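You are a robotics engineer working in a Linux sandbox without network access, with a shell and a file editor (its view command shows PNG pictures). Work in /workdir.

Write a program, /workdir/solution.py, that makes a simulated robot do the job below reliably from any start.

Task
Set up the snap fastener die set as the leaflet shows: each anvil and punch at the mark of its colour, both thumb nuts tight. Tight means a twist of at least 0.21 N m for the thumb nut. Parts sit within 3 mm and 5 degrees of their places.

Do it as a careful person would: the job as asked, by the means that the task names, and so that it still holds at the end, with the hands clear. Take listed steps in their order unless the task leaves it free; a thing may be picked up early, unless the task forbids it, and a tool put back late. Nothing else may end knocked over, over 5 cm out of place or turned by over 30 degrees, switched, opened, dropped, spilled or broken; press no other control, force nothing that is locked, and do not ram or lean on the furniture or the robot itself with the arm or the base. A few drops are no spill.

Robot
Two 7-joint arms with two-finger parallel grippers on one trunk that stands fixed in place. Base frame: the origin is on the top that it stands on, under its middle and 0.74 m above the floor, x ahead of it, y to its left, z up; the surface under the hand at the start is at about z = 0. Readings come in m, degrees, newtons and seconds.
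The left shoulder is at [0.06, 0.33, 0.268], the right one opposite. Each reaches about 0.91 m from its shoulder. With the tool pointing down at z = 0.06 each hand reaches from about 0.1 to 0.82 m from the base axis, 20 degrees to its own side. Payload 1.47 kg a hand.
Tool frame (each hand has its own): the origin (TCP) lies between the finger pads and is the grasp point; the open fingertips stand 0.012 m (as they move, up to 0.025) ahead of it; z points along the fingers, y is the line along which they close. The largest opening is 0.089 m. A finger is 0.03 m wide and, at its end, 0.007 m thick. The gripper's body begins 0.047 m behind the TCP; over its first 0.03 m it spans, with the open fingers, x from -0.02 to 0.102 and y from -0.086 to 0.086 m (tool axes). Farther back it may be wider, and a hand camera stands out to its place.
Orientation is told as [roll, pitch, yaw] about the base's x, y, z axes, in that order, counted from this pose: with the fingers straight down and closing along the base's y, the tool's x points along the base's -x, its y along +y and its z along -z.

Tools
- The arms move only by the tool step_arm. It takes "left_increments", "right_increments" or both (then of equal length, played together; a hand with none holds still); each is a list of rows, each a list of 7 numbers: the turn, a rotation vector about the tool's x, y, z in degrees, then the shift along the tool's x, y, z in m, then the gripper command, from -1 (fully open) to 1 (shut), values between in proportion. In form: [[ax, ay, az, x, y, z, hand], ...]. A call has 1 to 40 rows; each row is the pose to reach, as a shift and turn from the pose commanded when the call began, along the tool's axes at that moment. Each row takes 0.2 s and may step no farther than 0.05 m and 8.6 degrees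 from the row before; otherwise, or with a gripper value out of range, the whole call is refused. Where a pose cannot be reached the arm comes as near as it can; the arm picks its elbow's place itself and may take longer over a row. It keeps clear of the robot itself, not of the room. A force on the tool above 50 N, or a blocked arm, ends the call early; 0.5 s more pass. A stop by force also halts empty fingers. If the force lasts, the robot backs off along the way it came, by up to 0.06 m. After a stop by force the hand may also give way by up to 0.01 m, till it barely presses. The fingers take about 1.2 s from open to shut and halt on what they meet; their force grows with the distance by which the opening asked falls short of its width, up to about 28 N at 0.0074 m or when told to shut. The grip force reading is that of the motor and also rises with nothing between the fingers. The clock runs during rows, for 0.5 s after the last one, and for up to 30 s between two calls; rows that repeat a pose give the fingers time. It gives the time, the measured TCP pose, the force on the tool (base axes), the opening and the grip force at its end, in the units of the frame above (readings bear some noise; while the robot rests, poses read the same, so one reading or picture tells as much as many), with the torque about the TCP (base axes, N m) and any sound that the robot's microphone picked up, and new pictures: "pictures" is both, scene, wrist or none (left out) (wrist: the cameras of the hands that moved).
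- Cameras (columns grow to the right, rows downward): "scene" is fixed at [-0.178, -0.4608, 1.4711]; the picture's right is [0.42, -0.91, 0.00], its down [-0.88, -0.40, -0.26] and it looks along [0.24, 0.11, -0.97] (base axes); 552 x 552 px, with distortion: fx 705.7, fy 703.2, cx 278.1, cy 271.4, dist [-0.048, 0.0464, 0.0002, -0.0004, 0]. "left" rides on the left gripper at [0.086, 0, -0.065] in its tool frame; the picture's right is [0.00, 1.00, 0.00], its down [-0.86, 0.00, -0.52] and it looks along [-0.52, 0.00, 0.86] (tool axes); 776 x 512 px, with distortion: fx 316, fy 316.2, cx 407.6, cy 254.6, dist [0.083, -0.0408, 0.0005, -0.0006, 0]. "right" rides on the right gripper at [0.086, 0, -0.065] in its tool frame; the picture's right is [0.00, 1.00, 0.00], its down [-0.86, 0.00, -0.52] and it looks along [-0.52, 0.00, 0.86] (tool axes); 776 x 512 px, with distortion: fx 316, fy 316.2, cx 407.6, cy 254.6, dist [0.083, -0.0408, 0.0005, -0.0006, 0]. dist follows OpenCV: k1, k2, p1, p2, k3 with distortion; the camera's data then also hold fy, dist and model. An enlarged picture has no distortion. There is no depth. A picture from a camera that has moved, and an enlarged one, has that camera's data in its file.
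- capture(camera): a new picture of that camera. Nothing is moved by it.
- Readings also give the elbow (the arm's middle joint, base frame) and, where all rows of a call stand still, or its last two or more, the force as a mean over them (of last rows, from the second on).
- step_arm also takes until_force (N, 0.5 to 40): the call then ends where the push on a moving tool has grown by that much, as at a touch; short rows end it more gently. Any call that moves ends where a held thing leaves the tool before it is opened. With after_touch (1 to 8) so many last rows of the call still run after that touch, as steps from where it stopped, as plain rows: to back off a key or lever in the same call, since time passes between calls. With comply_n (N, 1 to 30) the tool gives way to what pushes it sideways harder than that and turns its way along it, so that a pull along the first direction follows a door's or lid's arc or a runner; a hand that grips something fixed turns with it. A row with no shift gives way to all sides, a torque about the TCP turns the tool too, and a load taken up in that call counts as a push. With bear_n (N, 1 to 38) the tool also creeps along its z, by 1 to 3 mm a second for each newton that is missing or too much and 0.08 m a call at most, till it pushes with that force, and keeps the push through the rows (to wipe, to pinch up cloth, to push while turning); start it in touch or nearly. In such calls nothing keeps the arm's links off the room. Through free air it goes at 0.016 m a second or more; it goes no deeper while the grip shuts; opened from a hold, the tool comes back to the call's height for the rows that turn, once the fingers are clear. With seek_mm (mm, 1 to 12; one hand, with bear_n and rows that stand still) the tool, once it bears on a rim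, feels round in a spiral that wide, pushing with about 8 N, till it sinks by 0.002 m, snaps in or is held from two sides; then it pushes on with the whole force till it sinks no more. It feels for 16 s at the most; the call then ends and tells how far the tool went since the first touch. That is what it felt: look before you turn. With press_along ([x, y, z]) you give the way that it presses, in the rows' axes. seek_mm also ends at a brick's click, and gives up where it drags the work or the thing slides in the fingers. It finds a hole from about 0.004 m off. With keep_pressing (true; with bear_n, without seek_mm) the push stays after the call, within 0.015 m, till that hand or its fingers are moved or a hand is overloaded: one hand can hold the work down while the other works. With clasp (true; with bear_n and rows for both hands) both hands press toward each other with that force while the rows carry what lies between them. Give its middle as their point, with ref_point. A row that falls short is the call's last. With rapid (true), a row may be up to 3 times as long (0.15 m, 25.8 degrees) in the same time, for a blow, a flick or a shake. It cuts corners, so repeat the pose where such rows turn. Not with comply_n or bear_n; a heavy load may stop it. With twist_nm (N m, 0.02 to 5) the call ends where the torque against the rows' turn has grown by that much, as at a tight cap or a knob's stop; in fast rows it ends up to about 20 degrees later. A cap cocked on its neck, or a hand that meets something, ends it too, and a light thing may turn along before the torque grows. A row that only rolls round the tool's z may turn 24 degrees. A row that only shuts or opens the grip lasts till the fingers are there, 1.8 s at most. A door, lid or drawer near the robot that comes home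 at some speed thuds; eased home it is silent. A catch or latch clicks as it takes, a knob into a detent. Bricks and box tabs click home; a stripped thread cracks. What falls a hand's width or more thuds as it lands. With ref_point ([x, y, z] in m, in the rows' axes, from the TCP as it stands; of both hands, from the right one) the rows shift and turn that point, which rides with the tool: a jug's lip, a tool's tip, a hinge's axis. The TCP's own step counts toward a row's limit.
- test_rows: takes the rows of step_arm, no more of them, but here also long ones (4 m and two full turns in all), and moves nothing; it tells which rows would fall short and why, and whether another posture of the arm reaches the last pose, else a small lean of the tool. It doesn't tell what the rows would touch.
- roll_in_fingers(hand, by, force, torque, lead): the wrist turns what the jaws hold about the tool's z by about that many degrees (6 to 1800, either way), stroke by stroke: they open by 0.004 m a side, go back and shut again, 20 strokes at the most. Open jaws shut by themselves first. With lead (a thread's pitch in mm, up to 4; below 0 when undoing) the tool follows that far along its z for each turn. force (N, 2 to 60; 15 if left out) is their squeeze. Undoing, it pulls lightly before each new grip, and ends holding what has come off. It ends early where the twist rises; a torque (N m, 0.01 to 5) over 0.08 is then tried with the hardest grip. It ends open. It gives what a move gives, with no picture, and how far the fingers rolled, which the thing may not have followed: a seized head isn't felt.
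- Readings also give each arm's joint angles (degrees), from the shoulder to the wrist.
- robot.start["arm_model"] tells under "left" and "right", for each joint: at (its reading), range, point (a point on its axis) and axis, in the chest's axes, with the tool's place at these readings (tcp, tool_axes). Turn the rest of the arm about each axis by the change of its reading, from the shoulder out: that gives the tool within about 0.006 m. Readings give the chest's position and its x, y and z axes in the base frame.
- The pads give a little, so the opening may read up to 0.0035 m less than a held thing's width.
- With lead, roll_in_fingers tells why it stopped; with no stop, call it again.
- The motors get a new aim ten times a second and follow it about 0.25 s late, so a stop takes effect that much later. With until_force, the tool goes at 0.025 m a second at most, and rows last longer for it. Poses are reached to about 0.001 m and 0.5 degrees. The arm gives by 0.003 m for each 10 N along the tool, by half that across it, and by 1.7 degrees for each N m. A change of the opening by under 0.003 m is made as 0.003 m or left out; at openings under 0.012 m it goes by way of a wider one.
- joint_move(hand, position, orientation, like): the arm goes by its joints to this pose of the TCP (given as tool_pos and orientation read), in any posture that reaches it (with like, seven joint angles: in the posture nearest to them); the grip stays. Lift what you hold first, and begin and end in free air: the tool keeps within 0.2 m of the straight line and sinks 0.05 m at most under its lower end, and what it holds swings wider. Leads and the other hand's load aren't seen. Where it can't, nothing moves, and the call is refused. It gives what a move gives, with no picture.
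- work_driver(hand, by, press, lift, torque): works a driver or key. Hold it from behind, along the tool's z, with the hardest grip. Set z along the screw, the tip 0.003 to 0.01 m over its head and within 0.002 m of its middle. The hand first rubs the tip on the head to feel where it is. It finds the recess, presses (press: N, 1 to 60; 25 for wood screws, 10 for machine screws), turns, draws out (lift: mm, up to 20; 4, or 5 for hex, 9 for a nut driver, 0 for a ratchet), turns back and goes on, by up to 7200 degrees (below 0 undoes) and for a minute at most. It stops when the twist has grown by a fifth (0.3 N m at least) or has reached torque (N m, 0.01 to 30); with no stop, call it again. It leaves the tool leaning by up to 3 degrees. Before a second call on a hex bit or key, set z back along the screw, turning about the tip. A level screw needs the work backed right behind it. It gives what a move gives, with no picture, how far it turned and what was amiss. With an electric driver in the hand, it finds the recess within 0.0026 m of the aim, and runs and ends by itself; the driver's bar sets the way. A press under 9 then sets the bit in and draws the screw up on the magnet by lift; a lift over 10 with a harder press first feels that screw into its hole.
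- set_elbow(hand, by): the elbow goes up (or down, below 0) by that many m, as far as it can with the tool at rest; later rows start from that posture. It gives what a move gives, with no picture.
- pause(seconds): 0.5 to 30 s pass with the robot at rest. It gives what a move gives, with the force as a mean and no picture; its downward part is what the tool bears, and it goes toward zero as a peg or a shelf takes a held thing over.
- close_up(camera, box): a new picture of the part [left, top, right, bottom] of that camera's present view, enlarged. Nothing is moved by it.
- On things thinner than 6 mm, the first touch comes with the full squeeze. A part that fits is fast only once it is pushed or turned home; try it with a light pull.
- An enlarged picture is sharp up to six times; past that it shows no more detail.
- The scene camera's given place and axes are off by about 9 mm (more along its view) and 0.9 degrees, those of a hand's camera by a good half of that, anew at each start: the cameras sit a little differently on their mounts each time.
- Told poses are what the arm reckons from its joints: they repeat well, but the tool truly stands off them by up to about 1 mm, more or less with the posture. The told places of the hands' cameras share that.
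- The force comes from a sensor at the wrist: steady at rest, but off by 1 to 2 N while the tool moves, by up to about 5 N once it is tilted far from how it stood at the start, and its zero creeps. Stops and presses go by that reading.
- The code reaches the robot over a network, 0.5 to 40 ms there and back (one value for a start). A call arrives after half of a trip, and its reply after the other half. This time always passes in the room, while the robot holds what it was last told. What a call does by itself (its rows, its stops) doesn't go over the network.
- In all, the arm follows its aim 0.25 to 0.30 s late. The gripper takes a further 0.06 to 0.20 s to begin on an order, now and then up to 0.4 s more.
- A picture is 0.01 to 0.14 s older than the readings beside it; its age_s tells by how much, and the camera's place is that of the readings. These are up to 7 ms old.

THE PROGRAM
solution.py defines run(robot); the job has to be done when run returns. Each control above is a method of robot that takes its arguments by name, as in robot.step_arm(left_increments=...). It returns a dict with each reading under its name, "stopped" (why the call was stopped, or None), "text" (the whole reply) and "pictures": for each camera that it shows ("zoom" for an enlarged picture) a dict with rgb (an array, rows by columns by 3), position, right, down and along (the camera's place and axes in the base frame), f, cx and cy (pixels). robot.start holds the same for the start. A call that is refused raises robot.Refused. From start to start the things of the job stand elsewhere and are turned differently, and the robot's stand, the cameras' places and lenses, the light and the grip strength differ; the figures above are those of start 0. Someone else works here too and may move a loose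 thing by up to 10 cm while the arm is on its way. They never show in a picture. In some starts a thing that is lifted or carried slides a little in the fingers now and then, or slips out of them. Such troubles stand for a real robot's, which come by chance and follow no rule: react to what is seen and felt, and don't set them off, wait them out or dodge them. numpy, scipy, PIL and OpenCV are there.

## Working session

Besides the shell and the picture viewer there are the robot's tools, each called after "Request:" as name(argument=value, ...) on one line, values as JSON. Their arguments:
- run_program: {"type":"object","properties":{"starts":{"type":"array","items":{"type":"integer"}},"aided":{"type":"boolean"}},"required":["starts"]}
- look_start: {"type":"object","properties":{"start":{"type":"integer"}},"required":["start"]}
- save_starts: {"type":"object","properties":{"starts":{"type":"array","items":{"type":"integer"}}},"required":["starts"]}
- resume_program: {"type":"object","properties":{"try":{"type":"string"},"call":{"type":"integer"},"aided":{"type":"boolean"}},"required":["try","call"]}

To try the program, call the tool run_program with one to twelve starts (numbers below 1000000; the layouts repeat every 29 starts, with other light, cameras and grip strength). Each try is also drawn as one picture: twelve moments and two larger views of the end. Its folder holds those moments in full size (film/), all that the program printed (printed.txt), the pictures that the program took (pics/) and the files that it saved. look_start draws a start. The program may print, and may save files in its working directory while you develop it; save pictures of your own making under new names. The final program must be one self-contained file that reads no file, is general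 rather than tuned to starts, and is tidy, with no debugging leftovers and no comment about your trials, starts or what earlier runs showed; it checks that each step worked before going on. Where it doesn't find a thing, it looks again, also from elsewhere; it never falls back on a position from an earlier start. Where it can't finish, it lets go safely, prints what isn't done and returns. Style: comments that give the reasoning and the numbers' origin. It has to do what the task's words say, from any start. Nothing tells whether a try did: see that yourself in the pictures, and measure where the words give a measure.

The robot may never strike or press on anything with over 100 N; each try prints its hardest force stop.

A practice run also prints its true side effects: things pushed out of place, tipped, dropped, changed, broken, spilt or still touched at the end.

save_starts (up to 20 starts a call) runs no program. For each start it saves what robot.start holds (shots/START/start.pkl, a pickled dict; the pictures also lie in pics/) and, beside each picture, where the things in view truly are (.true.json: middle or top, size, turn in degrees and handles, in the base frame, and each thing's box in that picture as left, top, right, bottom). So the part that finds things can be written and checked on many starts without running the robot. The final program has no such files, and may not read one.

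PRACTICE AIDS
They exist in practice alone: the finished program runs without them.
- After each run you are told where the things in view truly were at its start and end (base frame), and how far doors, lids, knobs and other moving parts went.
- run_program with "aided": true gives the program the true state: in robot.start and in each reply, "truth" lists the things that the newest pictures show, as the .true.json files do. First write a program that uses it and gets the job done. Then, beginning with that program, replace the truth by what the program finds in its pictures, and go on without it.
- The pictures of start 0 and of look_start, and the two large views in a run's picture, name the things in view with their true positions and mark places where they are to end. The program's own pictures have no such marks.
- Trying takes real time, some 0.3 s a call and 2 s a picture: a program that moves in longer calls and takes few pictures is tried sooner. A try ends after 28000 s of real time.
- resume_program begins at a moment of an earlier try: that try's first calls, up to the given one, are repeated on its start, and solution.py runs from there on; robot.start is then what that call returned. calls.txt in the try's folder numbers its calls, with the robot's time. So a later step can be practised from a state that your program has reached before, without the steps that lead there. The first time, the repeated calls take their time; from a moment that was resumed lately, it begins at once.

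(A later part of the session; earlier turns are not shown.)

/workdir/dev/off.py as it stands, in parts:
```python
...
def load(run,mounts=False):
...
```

```bash
cd /workdir && cat src/j_work.py dev/log.py dev/run_work.py dev/off.py dev/ed.py dev/t14.py
```

```text
# ---------------------------------------------------------------------------------------------
# Handling: take up, pass on, set aside, seat.
# ---------------------------------------------------------------------------------------------

TOUCH = 6                       # N; a moving tool's force reading is off by up to 2 N


def outline_of(body):
    return carry(body.T, body.shape.skin[::3])


def batches(items, size):
    items = iter(items)
    while batch := list(itertools.islice(items, size)):
        yield batch


def held_grip(arm):
    return Grip(0, inv(arm.grasp), arm.width, angle(arm.grasp[:3, 2], -UP))


class Fitter(Bench):
    def courses(self, arm, ways):
        """Of these ways, those that the arm can follow to their end, cheapest first and each
        with a posture to begin in. A way is (cost, tool poses one after another, anything)."""
        by_start = {way[1][0].tobytes(): way for way in ways[::-1]}
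        for _, T, q in arm.options([way[1][0] for way in ways], [way[0] for way in ways])[:40]:
            way, postures = by_start[T.tobytes()], [q]
            for stop in way[1][1:]:
                if postures[-1] is not None:
                    postures.append(arm.chain.follow(postures[-1], stop))
            if (postures[-1] is not None and arm.chain.slack(np.array(postures)).min() > 6
                    and arm.link_room(postures).min() > 5 * MM):
                yield way, q

    def reach(self, arm, ways):
        """Go to the start of the best way. Returns that way, or None if there is none."""
        for way, q in itertools.islice(self.courses(arm, ways), 0, 12, 3):
            with contextlib.suppress(NoWay):
                arm.travel(way[1][0], q)
                return way
        return None

    def grasp(self, arm, part, grip, gap, sigma):
        """From a little way back: look at the part once more, go in, and shut the fingers."""
        arm.set_opening(grip.width + 2 * gap)
        before, known = part.T, self.obstacles(part)
        score = refit(part, [arm.picture(outline_of(part))], known, sigma)
        moved = part.middle - carry(before, part.kind.middle)
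        log('  hover', part, 'score', round(float(score), 2), 'moved', moved / MM, 'turned', np.degrees(difference(before, part.T)[:3]))  # DEV
        if score < 0.45 or norm(moved) > 5 * MM:
            part.T = before
            raise Trouble(f'the {part} is not where it was')
        tool = shift(*moved) @ before @ grip.tool if part.kind.is_round else part.T @ grip.tool
        tips = carry(tool, hand_shape(round(grip.width / MM)).skin)[:, 2].min()
        tool = shift(z=max(1.5 * MM - tips, 0)) @ tool
        arm.slide(back(tool, 0.045))
        if arm.slide(tool, until_force=TOUCH) and norm(arm.T[:3, 3] - tool[:3, 3]) > 2 * MM:
            raise Trouble(f'a finger met something on its way to the {part}')
        arm.set_opening(0)
        arm.width = grip.width
        if not arm.holds():
            raise Trouble(f'the fingers missed the {part}')
        arm.held, arm.grasp = part, inv(grip.tool)

    def pick(self, part, seat):
        """Take a part up from where it lies. Returns the arm and what is to follow."""
        known = self.obstacles(part)
        for batch in itertools.islice(batches(pickings(part, known, seat), 24), 6):
            for arm in self.arms_for(part.middle):
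                ways = []
                for cost, grip, gap, route in batch:
                    tool = part.T @ grip.tool
                    eye = carry(back(tool), CAMERA)
                    hidden = np.any([body.hides(outline_of(part), eye) for body in known], 0).mean()
                    if hand_gap(back(tool)[None], grip.width + 2 * gap, known)[0] > 5 * MM:
                        ways.append((cost + 80 * hidden, [back(tool), tool, shift(z=0.07) @ tool], (grip, gap, route)))
                if not ways:
                    continue
                self.use(arm).set_opening(max(grip.width + 2 * gap for _, _, (grip, gap, _) in ways))
                if way := self.reach(arm, ways):
                    grip, gap, route = way[2]
                    log('pick', part, arm.name, route, 'cost', round(way[0]), 'slant', grip.slant, 'width', grip.width, 'gap', gap, 'lean', round(float(lean(way[1][1]))))  # DEV
                    self.grasp(arm, part, grip, gap, (1, 1, 1.5, 2, 2, 0.6))
                    self.carry_on(arm, shift(z=0.07) @ arm.aim, step=0.015)
                    return arm, route
        raise NoGrip(f'no way to grip the {part}')

    def carry_on(self, arm, T, **options):
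        """A straight move with a part in the fingers. Returns whether it ended at a touch."""
        stopped = arm.slide(T, **options)
        if not arm.holds():
            raise Trouble(f'the {arm.held} has slipped out')
        return bool(stopped)

    def sight_held(self, arm, looker=None, more=np.zeros((0, 3))):
        """See how the part sits in the fingers. Between the pads it can only have slid along
        them and turned about the line of closing; the other hand's camera, though, is off by up
        to 2 mm in any direction. Returns the picture."""
        part = arm.held
        view = (looker or arm).picture(np.r_[outline_of(part), more])
        pinch, known, start = arm.T @ shift(z=0.015), self.obstacles(), part.T
        sigma = (1, 3, 1, 2, 2, 2) if looker else (0.3, 3, 0.3, 2, 0.4, 2)

        def attempt(x, z, degrees):
            part.T = pinch @ shift(x * MM, 0, z * MM) @ turn('y', degrees) @ inv(pinch) @ start
            return refit(part, [view], known, sigma, pinch), part.T

        score, T = first = attempt(0, 0, 0)
        if score < 0.7:
            score, T = max((attempt(*guess) for guess in itertools.product(
                (-6, 0, 6), (-6, 0, 6, 12), range(-24, 25, 12))), key=lambda fit: fit[0])
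            score, T = (score, T) if score > first[0] + 0.12 else first
        log('  held', part, 'score', round(float(first[0]), 2), round(float(score), 2), 'change', six(inv(pinch) @ T @ inv(start) @ pinch))  # DEV
        part.T = T if score > 0.4 else start
        if score <= 0.4:
            raise NoGrip(f'the {part} is not to be made out in the fingers')
        arm.grasp = inv(arm.T) @ T
        return view

    def let_go(self, arm, gap=GAPS[1]):
        arm.set_opening(max(arm.width + 2 * gap, 0.013))
        arm.held = None
        arm.slide(back(arm.aim, 0.02), step=0.01)
        arm.slide(back(arm.aim, 0.035))

    def set_aside(self, arm):
        """Lay the part down as it was taken up, where there is room all round it."""
        part, known, ways = arm.held, self.obstacles(), []
        lowest = min(outline_of(part)[:, 2].min(), carry(arm.T, arm.hand().skin)[:, 2].min())
        for x, y in itertools.product(np.arange(0.12, 0.5, 0.03), np.arange(-0.5, 0.51, 0.03)):
            tool = shift(x - part.middle[0], y - part.middle[1], -lowest) @ arm.T
            room = min(body.distance(carry(tool @ arm.grasp, part.shape.skin[::9])).min() for body in known)
            cramped = 0.24 - norm((x, y) - arm.chain.shoulder[:2])
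            cost = 300 * norm((x, y) - part.middle[:2]) + 6000 * max(0.07 - room, 0) + 3000 * max(cramped, 0)
            ways += [(cost, [shift(z=0.07) @ tool, tool], None)] if room > 0.03 else []
        if not (way := self.reach(arm, sorted(ways, key=lambda way: way[0])[:20])):
            raise Trouble(f'no free place for the {part}')
        self.carry_on(arm, shift(z=0.02) @ way[1][1])
        self.carry_on(arm, shift(z=-2 * MM) @ way[1][1], until_force=4)
        self.let_go(arm, GAPS[0])
        self.parts.remove(part)
        self.examine(part.colour, part.middle)

    def hand_over(self, giver):
        """Pass the part to the other hand, which takes it from above its top."""
        taker, part = giver.other, giver.held
        self.sight_held(giver)
        takers = takeovers(part.kind, held_grip(giver))
        if not takers:
            raise NoGrip(f'the other hand cannot get at the {part}')
        holder = Body(giver.hand(), inv(giver.grasp))
        takers = [grip._replace(cost=grip.cost + 150 * holder.hides(
            part.shape.skin, carry(back(grip.tool), CAMERA)).mean()) for grip in takers]
        takers = sorted(takers, key=lambda grip: grip.cost)[:8]
        taker.set_opening(takers[0].width + 2 * GAPS[0])
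        known, meetings = self.obstacles(), []
        for place in itertools.product((0.22, 0.32), (-0.12, 0, 0.12), (0.13, 0.19)):
            for tilt, heading, roll in itertools.product((30, 45, 60, 75), range(-60, 61, 30), range(0, 360, 30)):
                tool = shift(*place) @ turn('zxz', roll, -giver.side * tilt, heading) @ DOWN
                other = tool @ giver.grasp @ takers[0].tool
                # Each hand comes from its own side, and from above rather than from below.
                if lean(other) < 92 and other[1, 2] * taker.side < -0.3:
                    meetings.append((1.5 * max(lean(other), tilt) + 0.7 * abs(heading) + 400 * place[2]
                                     + 200 * abs(place[1] - giver.T[1, 3] * 0.3), tool))
        meetings.sort(key=lambda meeting: meeting[0])
        for batch in batches(meetings[:240], 24):
            costs, tools = (np.array(column) for column in zip(*batch))
            clear = giver.hand_room(tools) > 0.03
            for _, T, q in giver.options(tools[clear], costs[clear])[:60:10]:
                with giver.supposed(T, q):
                    ways = [(grip.cost, [back(part.T @ grip.tool), part.T @ grip.tool], grip) for grip in takers
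                            if hand_gap(back(part.T @ grip.tool)[None], taker.opening, known)[0] > 0.03]
                    feasible = ways and next(self.courses(taker, ways), None)
                if feasible and giver.chain.follow(q, back(T)) is not None:
                    try:
                        giver.travel(T, q)
                    except NoWay:
                        continue
                    if not (way := self.reach(taker, ways)):
                        raise Trouble('the hands could not meet')
                    self.sight_held(giver, taker)
                    log('handover', part, 'at', T[:3, 3], 'leans', lean(T), lean(way[1][1]), 'cost', way[0])  # DEV
                    self.grasp(taker, part, way[2], GAPS[0], (1.5, 1.5, 1.5, 1.5, 1.5, 1.5))
                    self.let_go(giver)
                    self.use(taker)
                    return taker
        raise NoGrip(f'no place where the hands can pass the {part}')

    def seat_pose(self, kind, number):
        """Springs and punches go by the guide plate, which has half a millimetre of play."""
        if kind in (SPRING, PUNCH):
            plate = next(part for part in self.parts if part.kind is PLATE)
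            return plate.T @ inv(PLATE.seats[0]) @ kind.seats[number]
        return self.shoe.T @ kind.seats[number]

    def insert(self, arm, number):
        part, kind = arm.held, arm.held.kind
        seat = self.seat_pose(kind, number)
        found = settings(kind, held_grip(arm), seat, self.obstacles())
        ways = [(cost, [shift(z=kind.entry + 0.03) @ tool, tool, back(shift(z=drop) @ tool, 0.055)], drop)
                for cost, tool, drop in found[:30]]
        if not (way := ways and self.reach(arm, ways)):
            raise NoGrip(f'the {part} cannot be seated from this grip')
        drop, twin = way[2], inv(seat) @ way[1][1] @ arm.grasp
        log('insert', part, arm.name, 'cost', round(way[0]), 'drop', drop, 'lean', round(float(lean(way[1][1]))))  # DEV

        def goal(height):
            return shift(z=height) @ self.seat_pose(kind, number) @ twin @ inv(arm.grasp)

        def height():
            return (arm.T - goal(0))[2, 3]

        self.sight_held(arm)
        self.carry_on(arm, goal(kind.entry + 0.02))
        self.carry_on(arm, goal(kind.entry + 6 * MM), until_force=TOUCH)
        view = self.sight_held(arm, more=cuboid(seat[:3, 3] + kind.entry * UP, (0.03, 0.03, 0.005)))
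        before = self.shoe.T
        self.shoe.T, share = fit_edges(self.shoe, [view], [part, *self.obstacles(self.shoe)], (0, 0, 0.05, 0.7, 0.7, 0.3),
                                       pose(seat[:3, 3]), (1.5 * MM, 0.8 * MM, 0.5 * MM))
        log('  shoe', round(float(share), 2), six(inv(before) @ self.shoe.T))  # DEV
        self.carry_on(arm, goal(kind.entry + 3 * MM), rest=1)
        self.carry_on(arm, goal(drop - MM * (drop == 0)), until_force=TOUCH, step=0.004)
        log('  down: height', height() / MM, 'off', (arm.T - goal(0))[:2, 3] / MM, 'force', arm.force, arm.torque)  # DEV
        if kind is NUT:
            return self.screw(arm, number)
        if height() > drop + 1.5 * MM:
            self.carry_on(arm, arm.aim, rest=2, bear_n=12, seek_mm=3, press_along=(-UP @ arm.aim[:3, :3]).tolist())
            log('  seek: height', height() / MM, 'off', (arm.T - goal(0))[:2, 3] / MM, 'force', arm.force, arm.torque)  # DEV
        self.let_go(arm)
        part.T, part.seat = self.seat_pose(kind, number), number
        nominal = part.T
        score = refit(part, [arm.picture(outline_of(part))], self.obstacles(part), (1, 1, 1, 1, 1, 1))
        log('  seated', part, round(float(score), 2), six(inv(nominal) @ part.T))  # DEV
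        part.T = nominal

    def screw(self, arm, number):
        part = arm.held
        for _ in range(6):
            reply = arm.call('roll_in_fingers', hand=arm.name, by=1800, force=15, torque=0.3, lead=1.25)
            arm.aim = arm.T
            log('  roll', reply['text'][-400:] if 0 else '', (arm.T @ arm.grasp - self.seat_pose(NUT, number))[:3, 3] / MM)  # DEV
            if reply['stopped']:
                break
        self.let_go(arm)
        part.T, part.seat = self.seat_pose(NUT, number), number
        nominal = part.T
        score = refit(part, [arm.picture(outline_of(part))], self.obstacles(part), (1, 1, 1, 1, 1, 3))
        log('  seated', part, round(float(score), 2), six(inv(nominal) @ part.T))  # DEV
        part.T = nominal

    def withdraw(self, arm):
        """Get a hand back into free air after something has gone wrong."""
        if arm.held and not arm.holds():
            arm.held = None
        if not arm.held and arm.command > 0.99:
            arm.set_opening(arm.width + 2 * GAPS[1])
        for _ in range(4):
            if arm.hand_room(arm.T[None])[0] > 0.02:
                break
            arm.slide(shift(z=0.03) @ arm.aim if arm.held else back(arm.aim, 0.03), until_force=20)

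    def loose(self, kind, colour):
        """The parts of this kind and colour that are not seated; it searches if none is known."""
        for scatter in (0, 0.05, 0.08, 0.1):
            parts = [part for part in self.parts
                     if part.kind is kind and part.colour == colour and part.seat is None]
            if parts:
                return parts
            self.review(self.survey_places(scatter))
        raise Stuck(f'the {colour} {kind.name} is nowhere to be seen')

    def install(self, kind, number):
        """One attempt to get a part onto this seat."""
        colour = self.marks[number] if len(kind.colours) > 1 else kind.colours[0]
        part = min(self.loose(kind, colour),
                   key=lambda part: part.refusals + norm(part.middle - self.shoe.T[:3, 3]))
        try:
            arm, route = self.pick(part, self.seat_pose(kind, number))
            if route == 'aside':
                return self.set_aside(arm)
            if route == 'handover':
                arm = self.hand_over(arm)
            self.insert(arm, number)
        except Trouble as trouble:
            print(f'{part}: {trouble}')
            log('TROUBLE', part, trouble, traceback.format_exc().split('\n')[-4].strip())  # DEV
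            checkpoint(self, 'trouble')  # DEV
            part.refusals += 1
            for arm in self.arms:
                self.withdraw(arm)
            for arm in self.arms:
                if arm.held:
                    return self.set_aside(arm)
            self.parts.remove(part)
            self.review(part.middle[:2] + np.array([(0, 0), (-0.08, 0.13), (-0.08, -0.13)]))

    def assemble(self):
        attempts = collections.Counter()
        while due := [(kind, number) for kind in STEPS for number in range(len(kind.seats))
                      if not any(part.kind is kind and part.seat == number for part in self.parts)]:
            # Within a step the order is free, and one part may be in the way of another.
            seat = min((seat for seat in due if seat[0] is due[0][0]), key=attempts.__getitem__)
            attempts[seat] += 1
            if attempts[seat] > 4:
                raise Stuck(f'the {seat[0].name} will not go to its place')
            checkpoint(self, f'{seat[0].name} {seat[1]}')  # DEV
            self.install(*seat)

import pickle, time, traceback
np.set_printoptions(suppress=True,precision=2,linewidth=220)
_LOG=open('log.txt','w'); _CALLS=open('replies.txt','w')
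_VIEWS=[]; _T0=time.time(); _N=[0]
def log(*a):
    print(f'[{time.time()-_T0:4.0f}s c{_N[0]} #{len(_VIEWS)}]',*a,file=_LOG); _LOG.flush()
def six(T):
    d=difference(np.eye(4),T); return np.r_[np.degrees(d[:3]),d[3:]*1e3]
def log_call(arm,control,args,reply):
    _N[0]+=1
    a={k:(v if 'increments' not in k else (len(v),np.round(v[-1],4).tolist())) for k,v in args.items() if k not in('like',)}
    keys=tuple(k+':' for k in reply)
    extra=[l for l in reply['text'].split('\n') if not l.startswith(('left_','right_','chest','t:','stopped')) and 'joints allow' not in l and 'of its own' not in l]
    n=arm.name
    print(_N[0],n,control,a if control not in('joint_move','close_up') else '',[reply.get(f'{n}_{k}') for k in('tool_pos','ft_force','wrist_torque','opening')],reply['stopped'] if 'stopped' in reply else '',extra,file=_CALLS); _CALLS.flush()
    if control not in('close_up','capture') and extra and any(w in ' '.join(extra) for w in('thud','left the','slip','crack','click')): log('   !!',extra)
def keep(view,tag,**extra):
    n=len(_VIEWS)
    _VIEWS.append(dict(tag=tag,n=n,hand=view.arm.name,told=view.told,focus=view.focus,centre=view.centre,lens=view.lens,tool=view.tool,opening=view.arm.width if view.arm.held else view.arm.opening,other=view.arm.other.T,other_opening=view.arm.other.opening,mount=view.arm.mount,q=view.arm.q,links=[(b.middles,b.radii) for b in view.links],white=view.arm.white,sum=int(view.rgb.astype(np.int64).sum()),
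        state=state(_B[0]) if _B else None,**extra))
    pickle.dump(_VIEWS,open('views.pkl','wb'))
_B=[]
_SH=dict(STAND=STAND.shape,UNSEEN=UNSEEN.shape,SHOE=SHOE,LEAFLET=LEAFLET,WALL=WALL,R0=RACKS[0],R1=RACKS[1],HOLDER=HOLDER)
def state(b):
    return dict(n=_N[0],parts=[(p.kind.name,p.colour,p.T,p.seat) for p in b.parts],fixtures=[([k for k in _SH if _SH[k] is f.shape][0],f.T) for f in b.fixtures],marks=b.marks,
      arms=[dict(mount=a.mount,shoe=a.shoe,white=a.white,command=a.command,aim=a.aim,width=a.width,grasp=a.grasp,T=a.T,q=a.q,opening=a.opening,held=b.parts.index(a.held) if a.held in b.parts else None) for a in b.arms])
def checkpoint(b,tag):
    pickle.dump(state(b),open(f'ck{_N[0]}.pkl','wb')); log('== checkpoint',_N[0],tag)
def restore(b,s,live=True):
    K={k.name:k for k in STEPS}; _N[0]=s['n']; b.marks=s['marks']; b.parts=[]
    for n,c,T,seat in s['parts']: b.parts.append(Part(K[n],c,T)); b.parts[-1].seat=seat
    b.fixtures=[Body(_SH[k],T) for k,T in s['fixtures']]; b.shoe=[f for f in b.fixtures if f.shape is SHOE][0]
    for a,d in zip(b.arms,s['arms']):
        for k in ('mount','shoe','white','command','aim','width','grasp')+(() if live else('T','q','opening')): setattr(a,k,d[k])
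        a.held=None if d['held'] is None else b.parts[d['held']]
        if live: a.picture()
def log_posture(arm,q):
    if np.abs(arm.q-q).max()>8: log('   posture off',arm.name,arm.q,q)

def run(robot):
    ck=CK
    if ck:
        s0=pickle.load(open(os.path.dirname(ck)+'/start.pkl','rb'))
        for k in s0: robot.start.setdefault(k,s0[k])
    pickle.dump({k:v for k,v in robot.start.items() if k not in('pictures','truth')},open('start.pkl','wb'))
    b=Fitter(robot); _B.append(b)
    try:
        if ck: restore(b,pickle.load(open(ck,'rb')))
        else: b.survey()
        b.assemble()
    except Exception:
        log(traceback.format_exc()); checkpoint(b,'failed')
import pickle,glob,json,os,time,types,sys
from util import *
_src=''.join(open('/workdir/src/'+f).read() for f in sorted(os.listdir('/workdir/src')) if f.endswith('.py'))
open('/tmp/all.py','w').write(_src)
def log(*a): print(*a)
exec(compile(_src,'/tmp/all.py','exec'))
np.set_printoptions(suppress=True,precision=2,linewidth=200)
def load(run,mounts=False):
    run=run if run.startswith('/') else '/workdir/runs/'+run
    meta=pickle.load(open(run+'/views.pkl','rb'))
    arms={h:types.SimpleNamespace(name=h,mount=np.eye(4)) for h in('left','right')}
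    files=[f for f in sorted(glob.glob(run+'/pics/*.png'),key=lambda f:int(os.path.basename(f).split('_')[0])) if not os.path.basename(f).startswith('000')]
    out=[];k=0
    for m in meta:
        while k<len(files):
            rgb=cv2.imread(files[k])[...,::-1]; k+=1
            if int(rgb.astype(np.int64).sum())==m['sum']: break
        else: print('missing picture',m['n']); break
        v=View.__new__(View); v.arm=arms[m['hand']]; v.rgb=np.ascontiguousarray(rgb); v.size=np.array(rgb.shape[1::-1])
        for a in('told','focus','centre','lens','tool','tag'): setattr(v,a,m[a])
        v.hands=[Body(hand_shape(round(m['opening']*1e3),False),m['tool']),Body(hand_shape(round(m['other_opening']*1e3)),m['other'])]
        v.links=[Balls(*b) for b in m.get('links',[])]
        if m.get('white') is not None: v.arm.white=m['white']
        v.meta=m; v.file=files[k-1]; out.append(v)
        if mounts: arms[m['hand']].mount=m['mount']
    return out,arms
def draw(view,bodies,im=None,col=(255,255,0),gamma=0.7,others=(),pitch=None):
    if im is None: im=(255*(view.rgb/255.)**gamma).astype(np.uint8)
    for b in bodies:
        P,_=b.shape.outline(carry(inv(b.T),view.eye),pitch or 5/view.scale(b.T[:3,3])); P=carry(b.T,P)
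        P=P[view.shows(P,list(bodies)+list(others))]
        for u in view.project(P): cv2.circle(im,tuple(int(x) for x in np.round(u*8)),6,col,-1,cv2.LINE_AA,3)
    return im
def flip(im): return np.ascontiguousarray(im[::-1,::-1])
def rect(view,T,ur,vr,res=0.0001,step=5):
    p=dict(position=view.eye,right=view.T[:3,0],down=view.T[:3,1],along=view.T[:3,2],f=view.focus[0],fy=view.focus[1],cx=view.centre[0],cy=view.centre[1],dist=view.lens,rgb=view.rgb)
    return plane(p,T[:3,3],T[:3,0],T[:3,1],ur,vr,res,step)
def six(T): 
    d=difference(np.eye(4),T); return np.r_[np.degrees(d[:3]),d[3:]*1e3]
def load_cal(run):
    views,arms=load(run); d,out=pickle.load(open('/workdir/dev/cal.pkl','rb')); S,m=out[run]
    for h in arms: arms[h].mount=m[h]
    return views,S
def gam(im,g=0.7): return (255*(im/255.)**g).astype(np.uint8)

def load2(run):
    views,arms=load(run); out=pickle.load(open('/workdir/runs/'+run+'/cal.pkl','rb'))
    for h in arms: arms[h].mount=out[h][1]
    return views,out['left'][0]
def load3(run):
    views,arms=load(run,True); return views
def world(run):
    w=pickle.load(open('/workdir/runs/'+run+'/world.pkl','rb'))
    K={k.name:k for k in STEPS}
    parts=[Part(K[n],c,T) for n,c,T in w['parts']]
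    sh=[STAND.shape,SHOE,LEAFLET,WALL,RACKS[1],RACKS[0],HOLDER]
    return [Body(s,T) for s,T in zip(sh,w['fixtures'])],parts,w
def tint(v,c): 
    im=gam(v.rgb); m=v.masks[c]>0; im[m]=im[m]//2+np.array([0,100,100],np.uint8); return im
_SH=dict(STAND=STAND.shape,UNSEEN=UNSEEN.shape,SHOE=SHOE,LEAFLET=LEAFLET,WALL=WALL,R0=RACKS[0],R1=RACKS[1],HOLDER=HOLDER)
def bodies_of(s):
    K={k.name:k for k in STEPS}; P=[]
    for n,c,T,seat in s['parts']: P.append(Part(K[n],c,T)); P[-1].seat=seat
    return [Body(_SH[k],T) for k,T in s['fixtures']],P
def pic(V,i,after=True):
    """picture i with the model as it was at the next picture (after its fit) or before"""
    F,P=bodies_of(V[min(i+1,len(V)-1) if after else i].meta['state'])
    return label(flip(draw(V[i],F[1:2]+F[4:]+P)),i)
class FakeRobot:
    class Refused(Exception): pass
    def __init__(s,run): s.start=pickle.load(open(f'/workdir/runs/{run}/start.pkl','rb'))
def bench(run,s):
    if isinstance(s,int): s=pickle.load(open(f'/workdir/runs/{run}/ck{s}.pkl','rb'))
    b=Fitter(FakeRobot(run)); b.fixtures,b.parts=bodies_of(s); b.marks=s['marks']; b.shoe=b.fixtures[1]
    for a,d in zip(b.arms,s['arms']):
        for k in ('mount','shoe','white','command','aim','width','grasp','T','q','opening'): setattr(a,k,d[k])
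        a.held=None if d['held'] is None else b.parts[d['held']]
    return b
def sub(f,a,b):
    f='/workdir/src/'+[x for x in __import__('os').listdir('/workdir/src') if x.startswith(f)][0] if len(f)==1 else f
    s=open(f).read(); assert s.count(a)==1,(f,a[:60],s.count(a)); open(f,'w').write(s.replace(a,b))
def between(f,a,b,new):
    f='/workdir/src/'+[x for x in __import__('os').listdir('/workdir/src') if x.startswith(f)][0]
    s=open(f).read(); assert s.count(a)==1,(f,a,s.count(a)); i=s.index(a); j=s.index(b,i+1) if b else len(s); open(f,'w').write(s[:i]+new+s[j:])
from off import *
F,P,w=world('011_start9'); F=F[:6]
for k in STEPS:
    t=time.time(); g=grips(k); print(k.name,len(g),round(time.time()-t,1),[(round(x.cost),x.slant,(x.tool[:3,3]*1e3).round(1).tolist()) for x in g if x.slant==0][:3])
for p in P:
    if p.kind.is_round: p.T=along(p.T[:3,2],p.T[:3,3])
for p in P:
    t=time.time(); seat=F[1].T@p.kind.seats[0]
    L=list(itertools.islice(pickings(p,F+[q for q in P if q is not p],seat),12))
    print(p,round(float(angle(p.T[:3,2],UP))),round(time.time()-t,1),[(round(c),g.slant,round(g.width*1e3),round(float(lean(p.T@g.tool))),gap*1e3,r[0]) for c,g,gap,r in L[:12:4]])
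```

```bash
cd /workdir && ls runs shots | head -60 && cat dev/util.py | head -60 && python3 - <<'E'
import json
d=json.load(open('allt.json'))
print(type(d), list(d)[:3] if isinstance(d,dict) else d[0])
k=list(d)[9]
for t in (d[k].items() if isinstance(d[k],dict) else d[k]): print(t)
E
```

```text
runs:
002_start0
003_start9
004_start9
005_start9
006_start0
006_start8
007_start19
007_start9
008_start0
008_start1
009_start2
010_start2
010_start3
010_start4
010_start5
011_start9
012_start9
013_start9

shots:
0
1
10
11
12
13
14
15
16
17
18
19
2
3
4
5
6
7
8
9
import json,glob,pickle,os
import numpy as np, cv2
def loadpic(path):
    path=path[:-4] if path.endswith('.png') else path
    d=json.load(open(path+'.json'))
    p={k:(np.array(v,float) if isinstance(v,list) else v) for k,v in d.items()}
    p['rgb']=cv2.imread(path+'.png')[...,::-1].copy()
    p['name']=os.path.basename(path)
    return p
def proj(p,X):
    X=np.asarray(X,float); d=X-p['position']
    x=d@p['right']; y=d@p['down']; z=d@p['along']
    z=np.where(z<1e-3,np.nan,z)
    x=x/z;y=y/z
    if p.get('dist') is not None:
        k1,k2,p1,p2,k3=p['dist']; r2=x*x+y*y; g=1+k1*r2+k2*r2*r2
        g=np.where(r2>2.6,np.nan,g)
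        x,y=x*g+2*p1*x*y+p2*(r2+2*x*x), y*g+p1*(r2+2*y*y)+2*p2*x*y
    return np.stack([p['f']*x+p['cx'],p.get('fy',p['f'])*y+p['cy']],-1)
def ortho(p,x0,x1,y0,y1,z,res):
    xs=np.arange(x1,x0,-res); ys=np.arange(y1,y0,-res)
    X=np.stack(np.broadcast_arrays(xs[:,None],ys[None,:],z),-1)
    uv=np.nan_to_num(proj(p,X),nan=-100).astype(np.float32)
    return cv2.remap(p['rgb'],uv[...,0],uv[...,1],cv2.INTER_LINEAR)
def grid(ims,cols,size=None):
    if size: ims=[cv2.resize(i,size,interpolation=cv2.INTER_AREA) for i in ims]
    h=max(i.shape[0] for i in ims); w=max(i.shape[1] for i in ims)
    rows=-(-len(ims)//cols); G=np.zeros((rows*h,cols*w,3),np.uint8)
    for k,i in enumerate(ims): G[k//cols*h:k//cols*h+i.shape[0],k%cols*w:k%cols*w+i.shape[1]]=i
    return G
def show(im,name='v'): cv2.imwrite(f'/workdir/view/{name}.png',np.ascontiguousarray(im[...,::-1]))
def label(im,t,org=(5,18)):
    im=np.ascontiguousarray(im); cv2.putText(im,str(t),org,0,0.55,(0,0,0),3); cv2.putText(im,str(t),org,0,0.55,(255,255,0),1); return im
def plane(p,O,U,V,ur,vr,res=0.00025,step=10):
    """rectify on plane O+u*U+v*V; u to the right, v upward; ranges in mm"""
    us=np.arange(ur[0]/1e3,ur[1]/1e3,res); vs=np.arange(vr[1]/1e3,vr[0]/1e3,-res)
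    X=np.array(O)+us[None,:,None]*np.array(U)+vs[:,None,None]*np.array(V)
    uv=np.nan_to_num(proj(p,X),nan=-100).astype(np.float32)
    im=cv2.remap(p['rgb'],uv[...,0],uv[...,1],cv2.INTER_LINEAR)
    im=(255*(im/255.)**0.6).astype(np.uint8); ov=im.copy()
    for u in range(-(-ur[0]//step)*step,ur[1],step):
        x=int(round((u-ur[0])/1e3/res)); cv2.line(ov,(x,0),(x,im.shape[0]),(255,0,0) if u==0 else (0,255,255),1)
    for v in range(-(-vr[0]//step)*step,vr[1],step):
        y=int(round((vr[1]-v)/1e3/res)); cv2.line(ov,(0,y),(im.shape[1],y),(255,0,0) if v==0 else (0,255,255),1)
    im=cv2.addWeighted(im,0.65,ov,0.35,0)
    for u in range(-(-ur[0]//step)*step,ur[1],step):
        if u%(2*step)==0: cv2.putText(im,str(u),(int((u-ur[0])/1e3/res)-8,12),0,0.4,(255,0,0),1)
    for v in range(-(-vr[0]//step)*step,vr[1],step):
        cv2.putText(im,str(v),(0,int((vr[1]-v)/1e3/res)+4),0,0.4,(255,0,0),1)
    return im
<class 'dict'> ['0', '1', '2']
{'name': 'anvil', 'centre': [0.139, 0.071, 0.013], 'size': [0.022, 0.022, 0.026], 'yaw': 12.0, 'tilt': 0, 'foot_top_z': [0.0, 0.026], 'box': [670, -94, 709, -57]}
{'name': 'punch', 'centre': [0.425, 0.019, 0.01], 'size': [0.025, 0.025, 0.068], 'yaw': 100.0, 'tilt': 81, 'foot_top_z': [-0.01, 0.029], 'box': [544, 183, 564, 233]}
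{'name': 'urethane spring', 'centre': [0.252, -0.381, 0.01], 'size': [0.025, 0.025, 0.02], 'yaw': 64.0, 'tilt': 0, 'foot_top_z': [0.0, 0.02], 'box': [217, 43, 250, 71]}
{'name': 'anvil', 'centre': [0.313, 0.052, 0.013], 'size': [0.022, 0.022, 0.026], 'yaw': -161.0, 'tilt': 0, 'foot_top_z': [0.0, 0.026], 'box': [598, 111, 624, 134]}
{'name': 'punch', 'centre': [0.367, 0.206, 0.01], 'size': [0.025, 0.025, 0.068], 'yaw': 16.0, 'tilt': 81, 'foot_top_z': [-0.008, 0.028], 'box': [683, 161, 742, 183]}
{'name': 'urethane spring', 'centre': [0.142, -0.409, 0.01], 'size': [0.025, 0.025, 0.02], 'yaw': 176.0, 'tilt': 0, 'foot_top_z': [0.0, 0.02], 'box': [153, -99, 195, -57]}
{'name': 'anvil', 'centre': [0.275, 0.26, 0.011], 'size': [0.022, 0.022, 0.026], 'yaw': 161.0, 'tilt': 90, 'foot_top_z': [-0.002, 0.024], 'box': [784, 79, 815, 105]}
{'name': 'punch', 'centre': [0.335, 0.16, 0.038], 'size': [0.025, 0.025, 0.068], 'yaw': -90.0, 'tilt': 0, 'foot_top_z': [0.004, 0.072], 'box': [704, 138, 745, 164]}
{'name': 'urethane spring', 'centre': [0.547, -0.339, 0.01], 'size': [0.025, 0.025, 0.02], 'yaw': 31.0, 'tilt': 0, 'foot_top_z': [0.0, 0.02], 'box': [304, 267, 322, 286]}
{'name': 'cloth fence', 'centre': [0.47, 0.154, 0.008], 'size': [0.136, 0.016, 0.016], 'yaw': 87.0, 'tilt': 0, 'foot_top_z': [0.0, 0.016], 'box': [590, 226, 695, 247]}
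{'name': 'guide plate', 'centre': [0.379, -0.288, 0.01], 'size': [0.232, 0.036, 0.019], 'yaw': -110.0, 'tilt': 0, 'foot_top_z': [0.0, 0.019], 'box': [238, 124, 418, 215]}
{'name': 'pillar spacer', 'centre': [0.184, -0.286, 0.02], 'size': [0.022, 0.022, 0.04], 'yaw': -126.0, 'tilt': 0, 'foot_top_z': [0.0, 0.04], 'box': [290, -44, 324, -5]}
{'name': 'pillar spacer', 'centre': [0.45, -0.08, 0.02], 'size': [0.022, 0.022, 0.04], 'yaw': -47.0, 'tilt': 0, 'foot_top_z': [0.0, 0.04], 'box': [472, 214, 493, 240]}
{'name': 'finger guard', 'centre': [0.425, 0.24, 0.035], 'size': [0.14, 0.005, 0.06], 'yaw': -90.0, 'tilt': 0, 'foot_top_z': [0.005, 0.065], 'box': [665, 206, 809, 229]}
{'name': 'thumb nut', 'centre': [0.2, -0.428, 0.009], 'size': [0.03, 0.03, 0.017], 'yaw': 111.0, 'tilt': 0, 'foot_top_z': [0.0, 0.017], 'box': [155, -23, 193, 17]}
{'name': 'thumb nut', 'centre': [0.384, -0.462, 0.009], 'size': [0.03, 0.03, 0.017], 'yaw': -146.0, 'tilt': 0, 'foot_top_z': [0.0, 0.017], 'box': [185, 162, 214, 188]}
```

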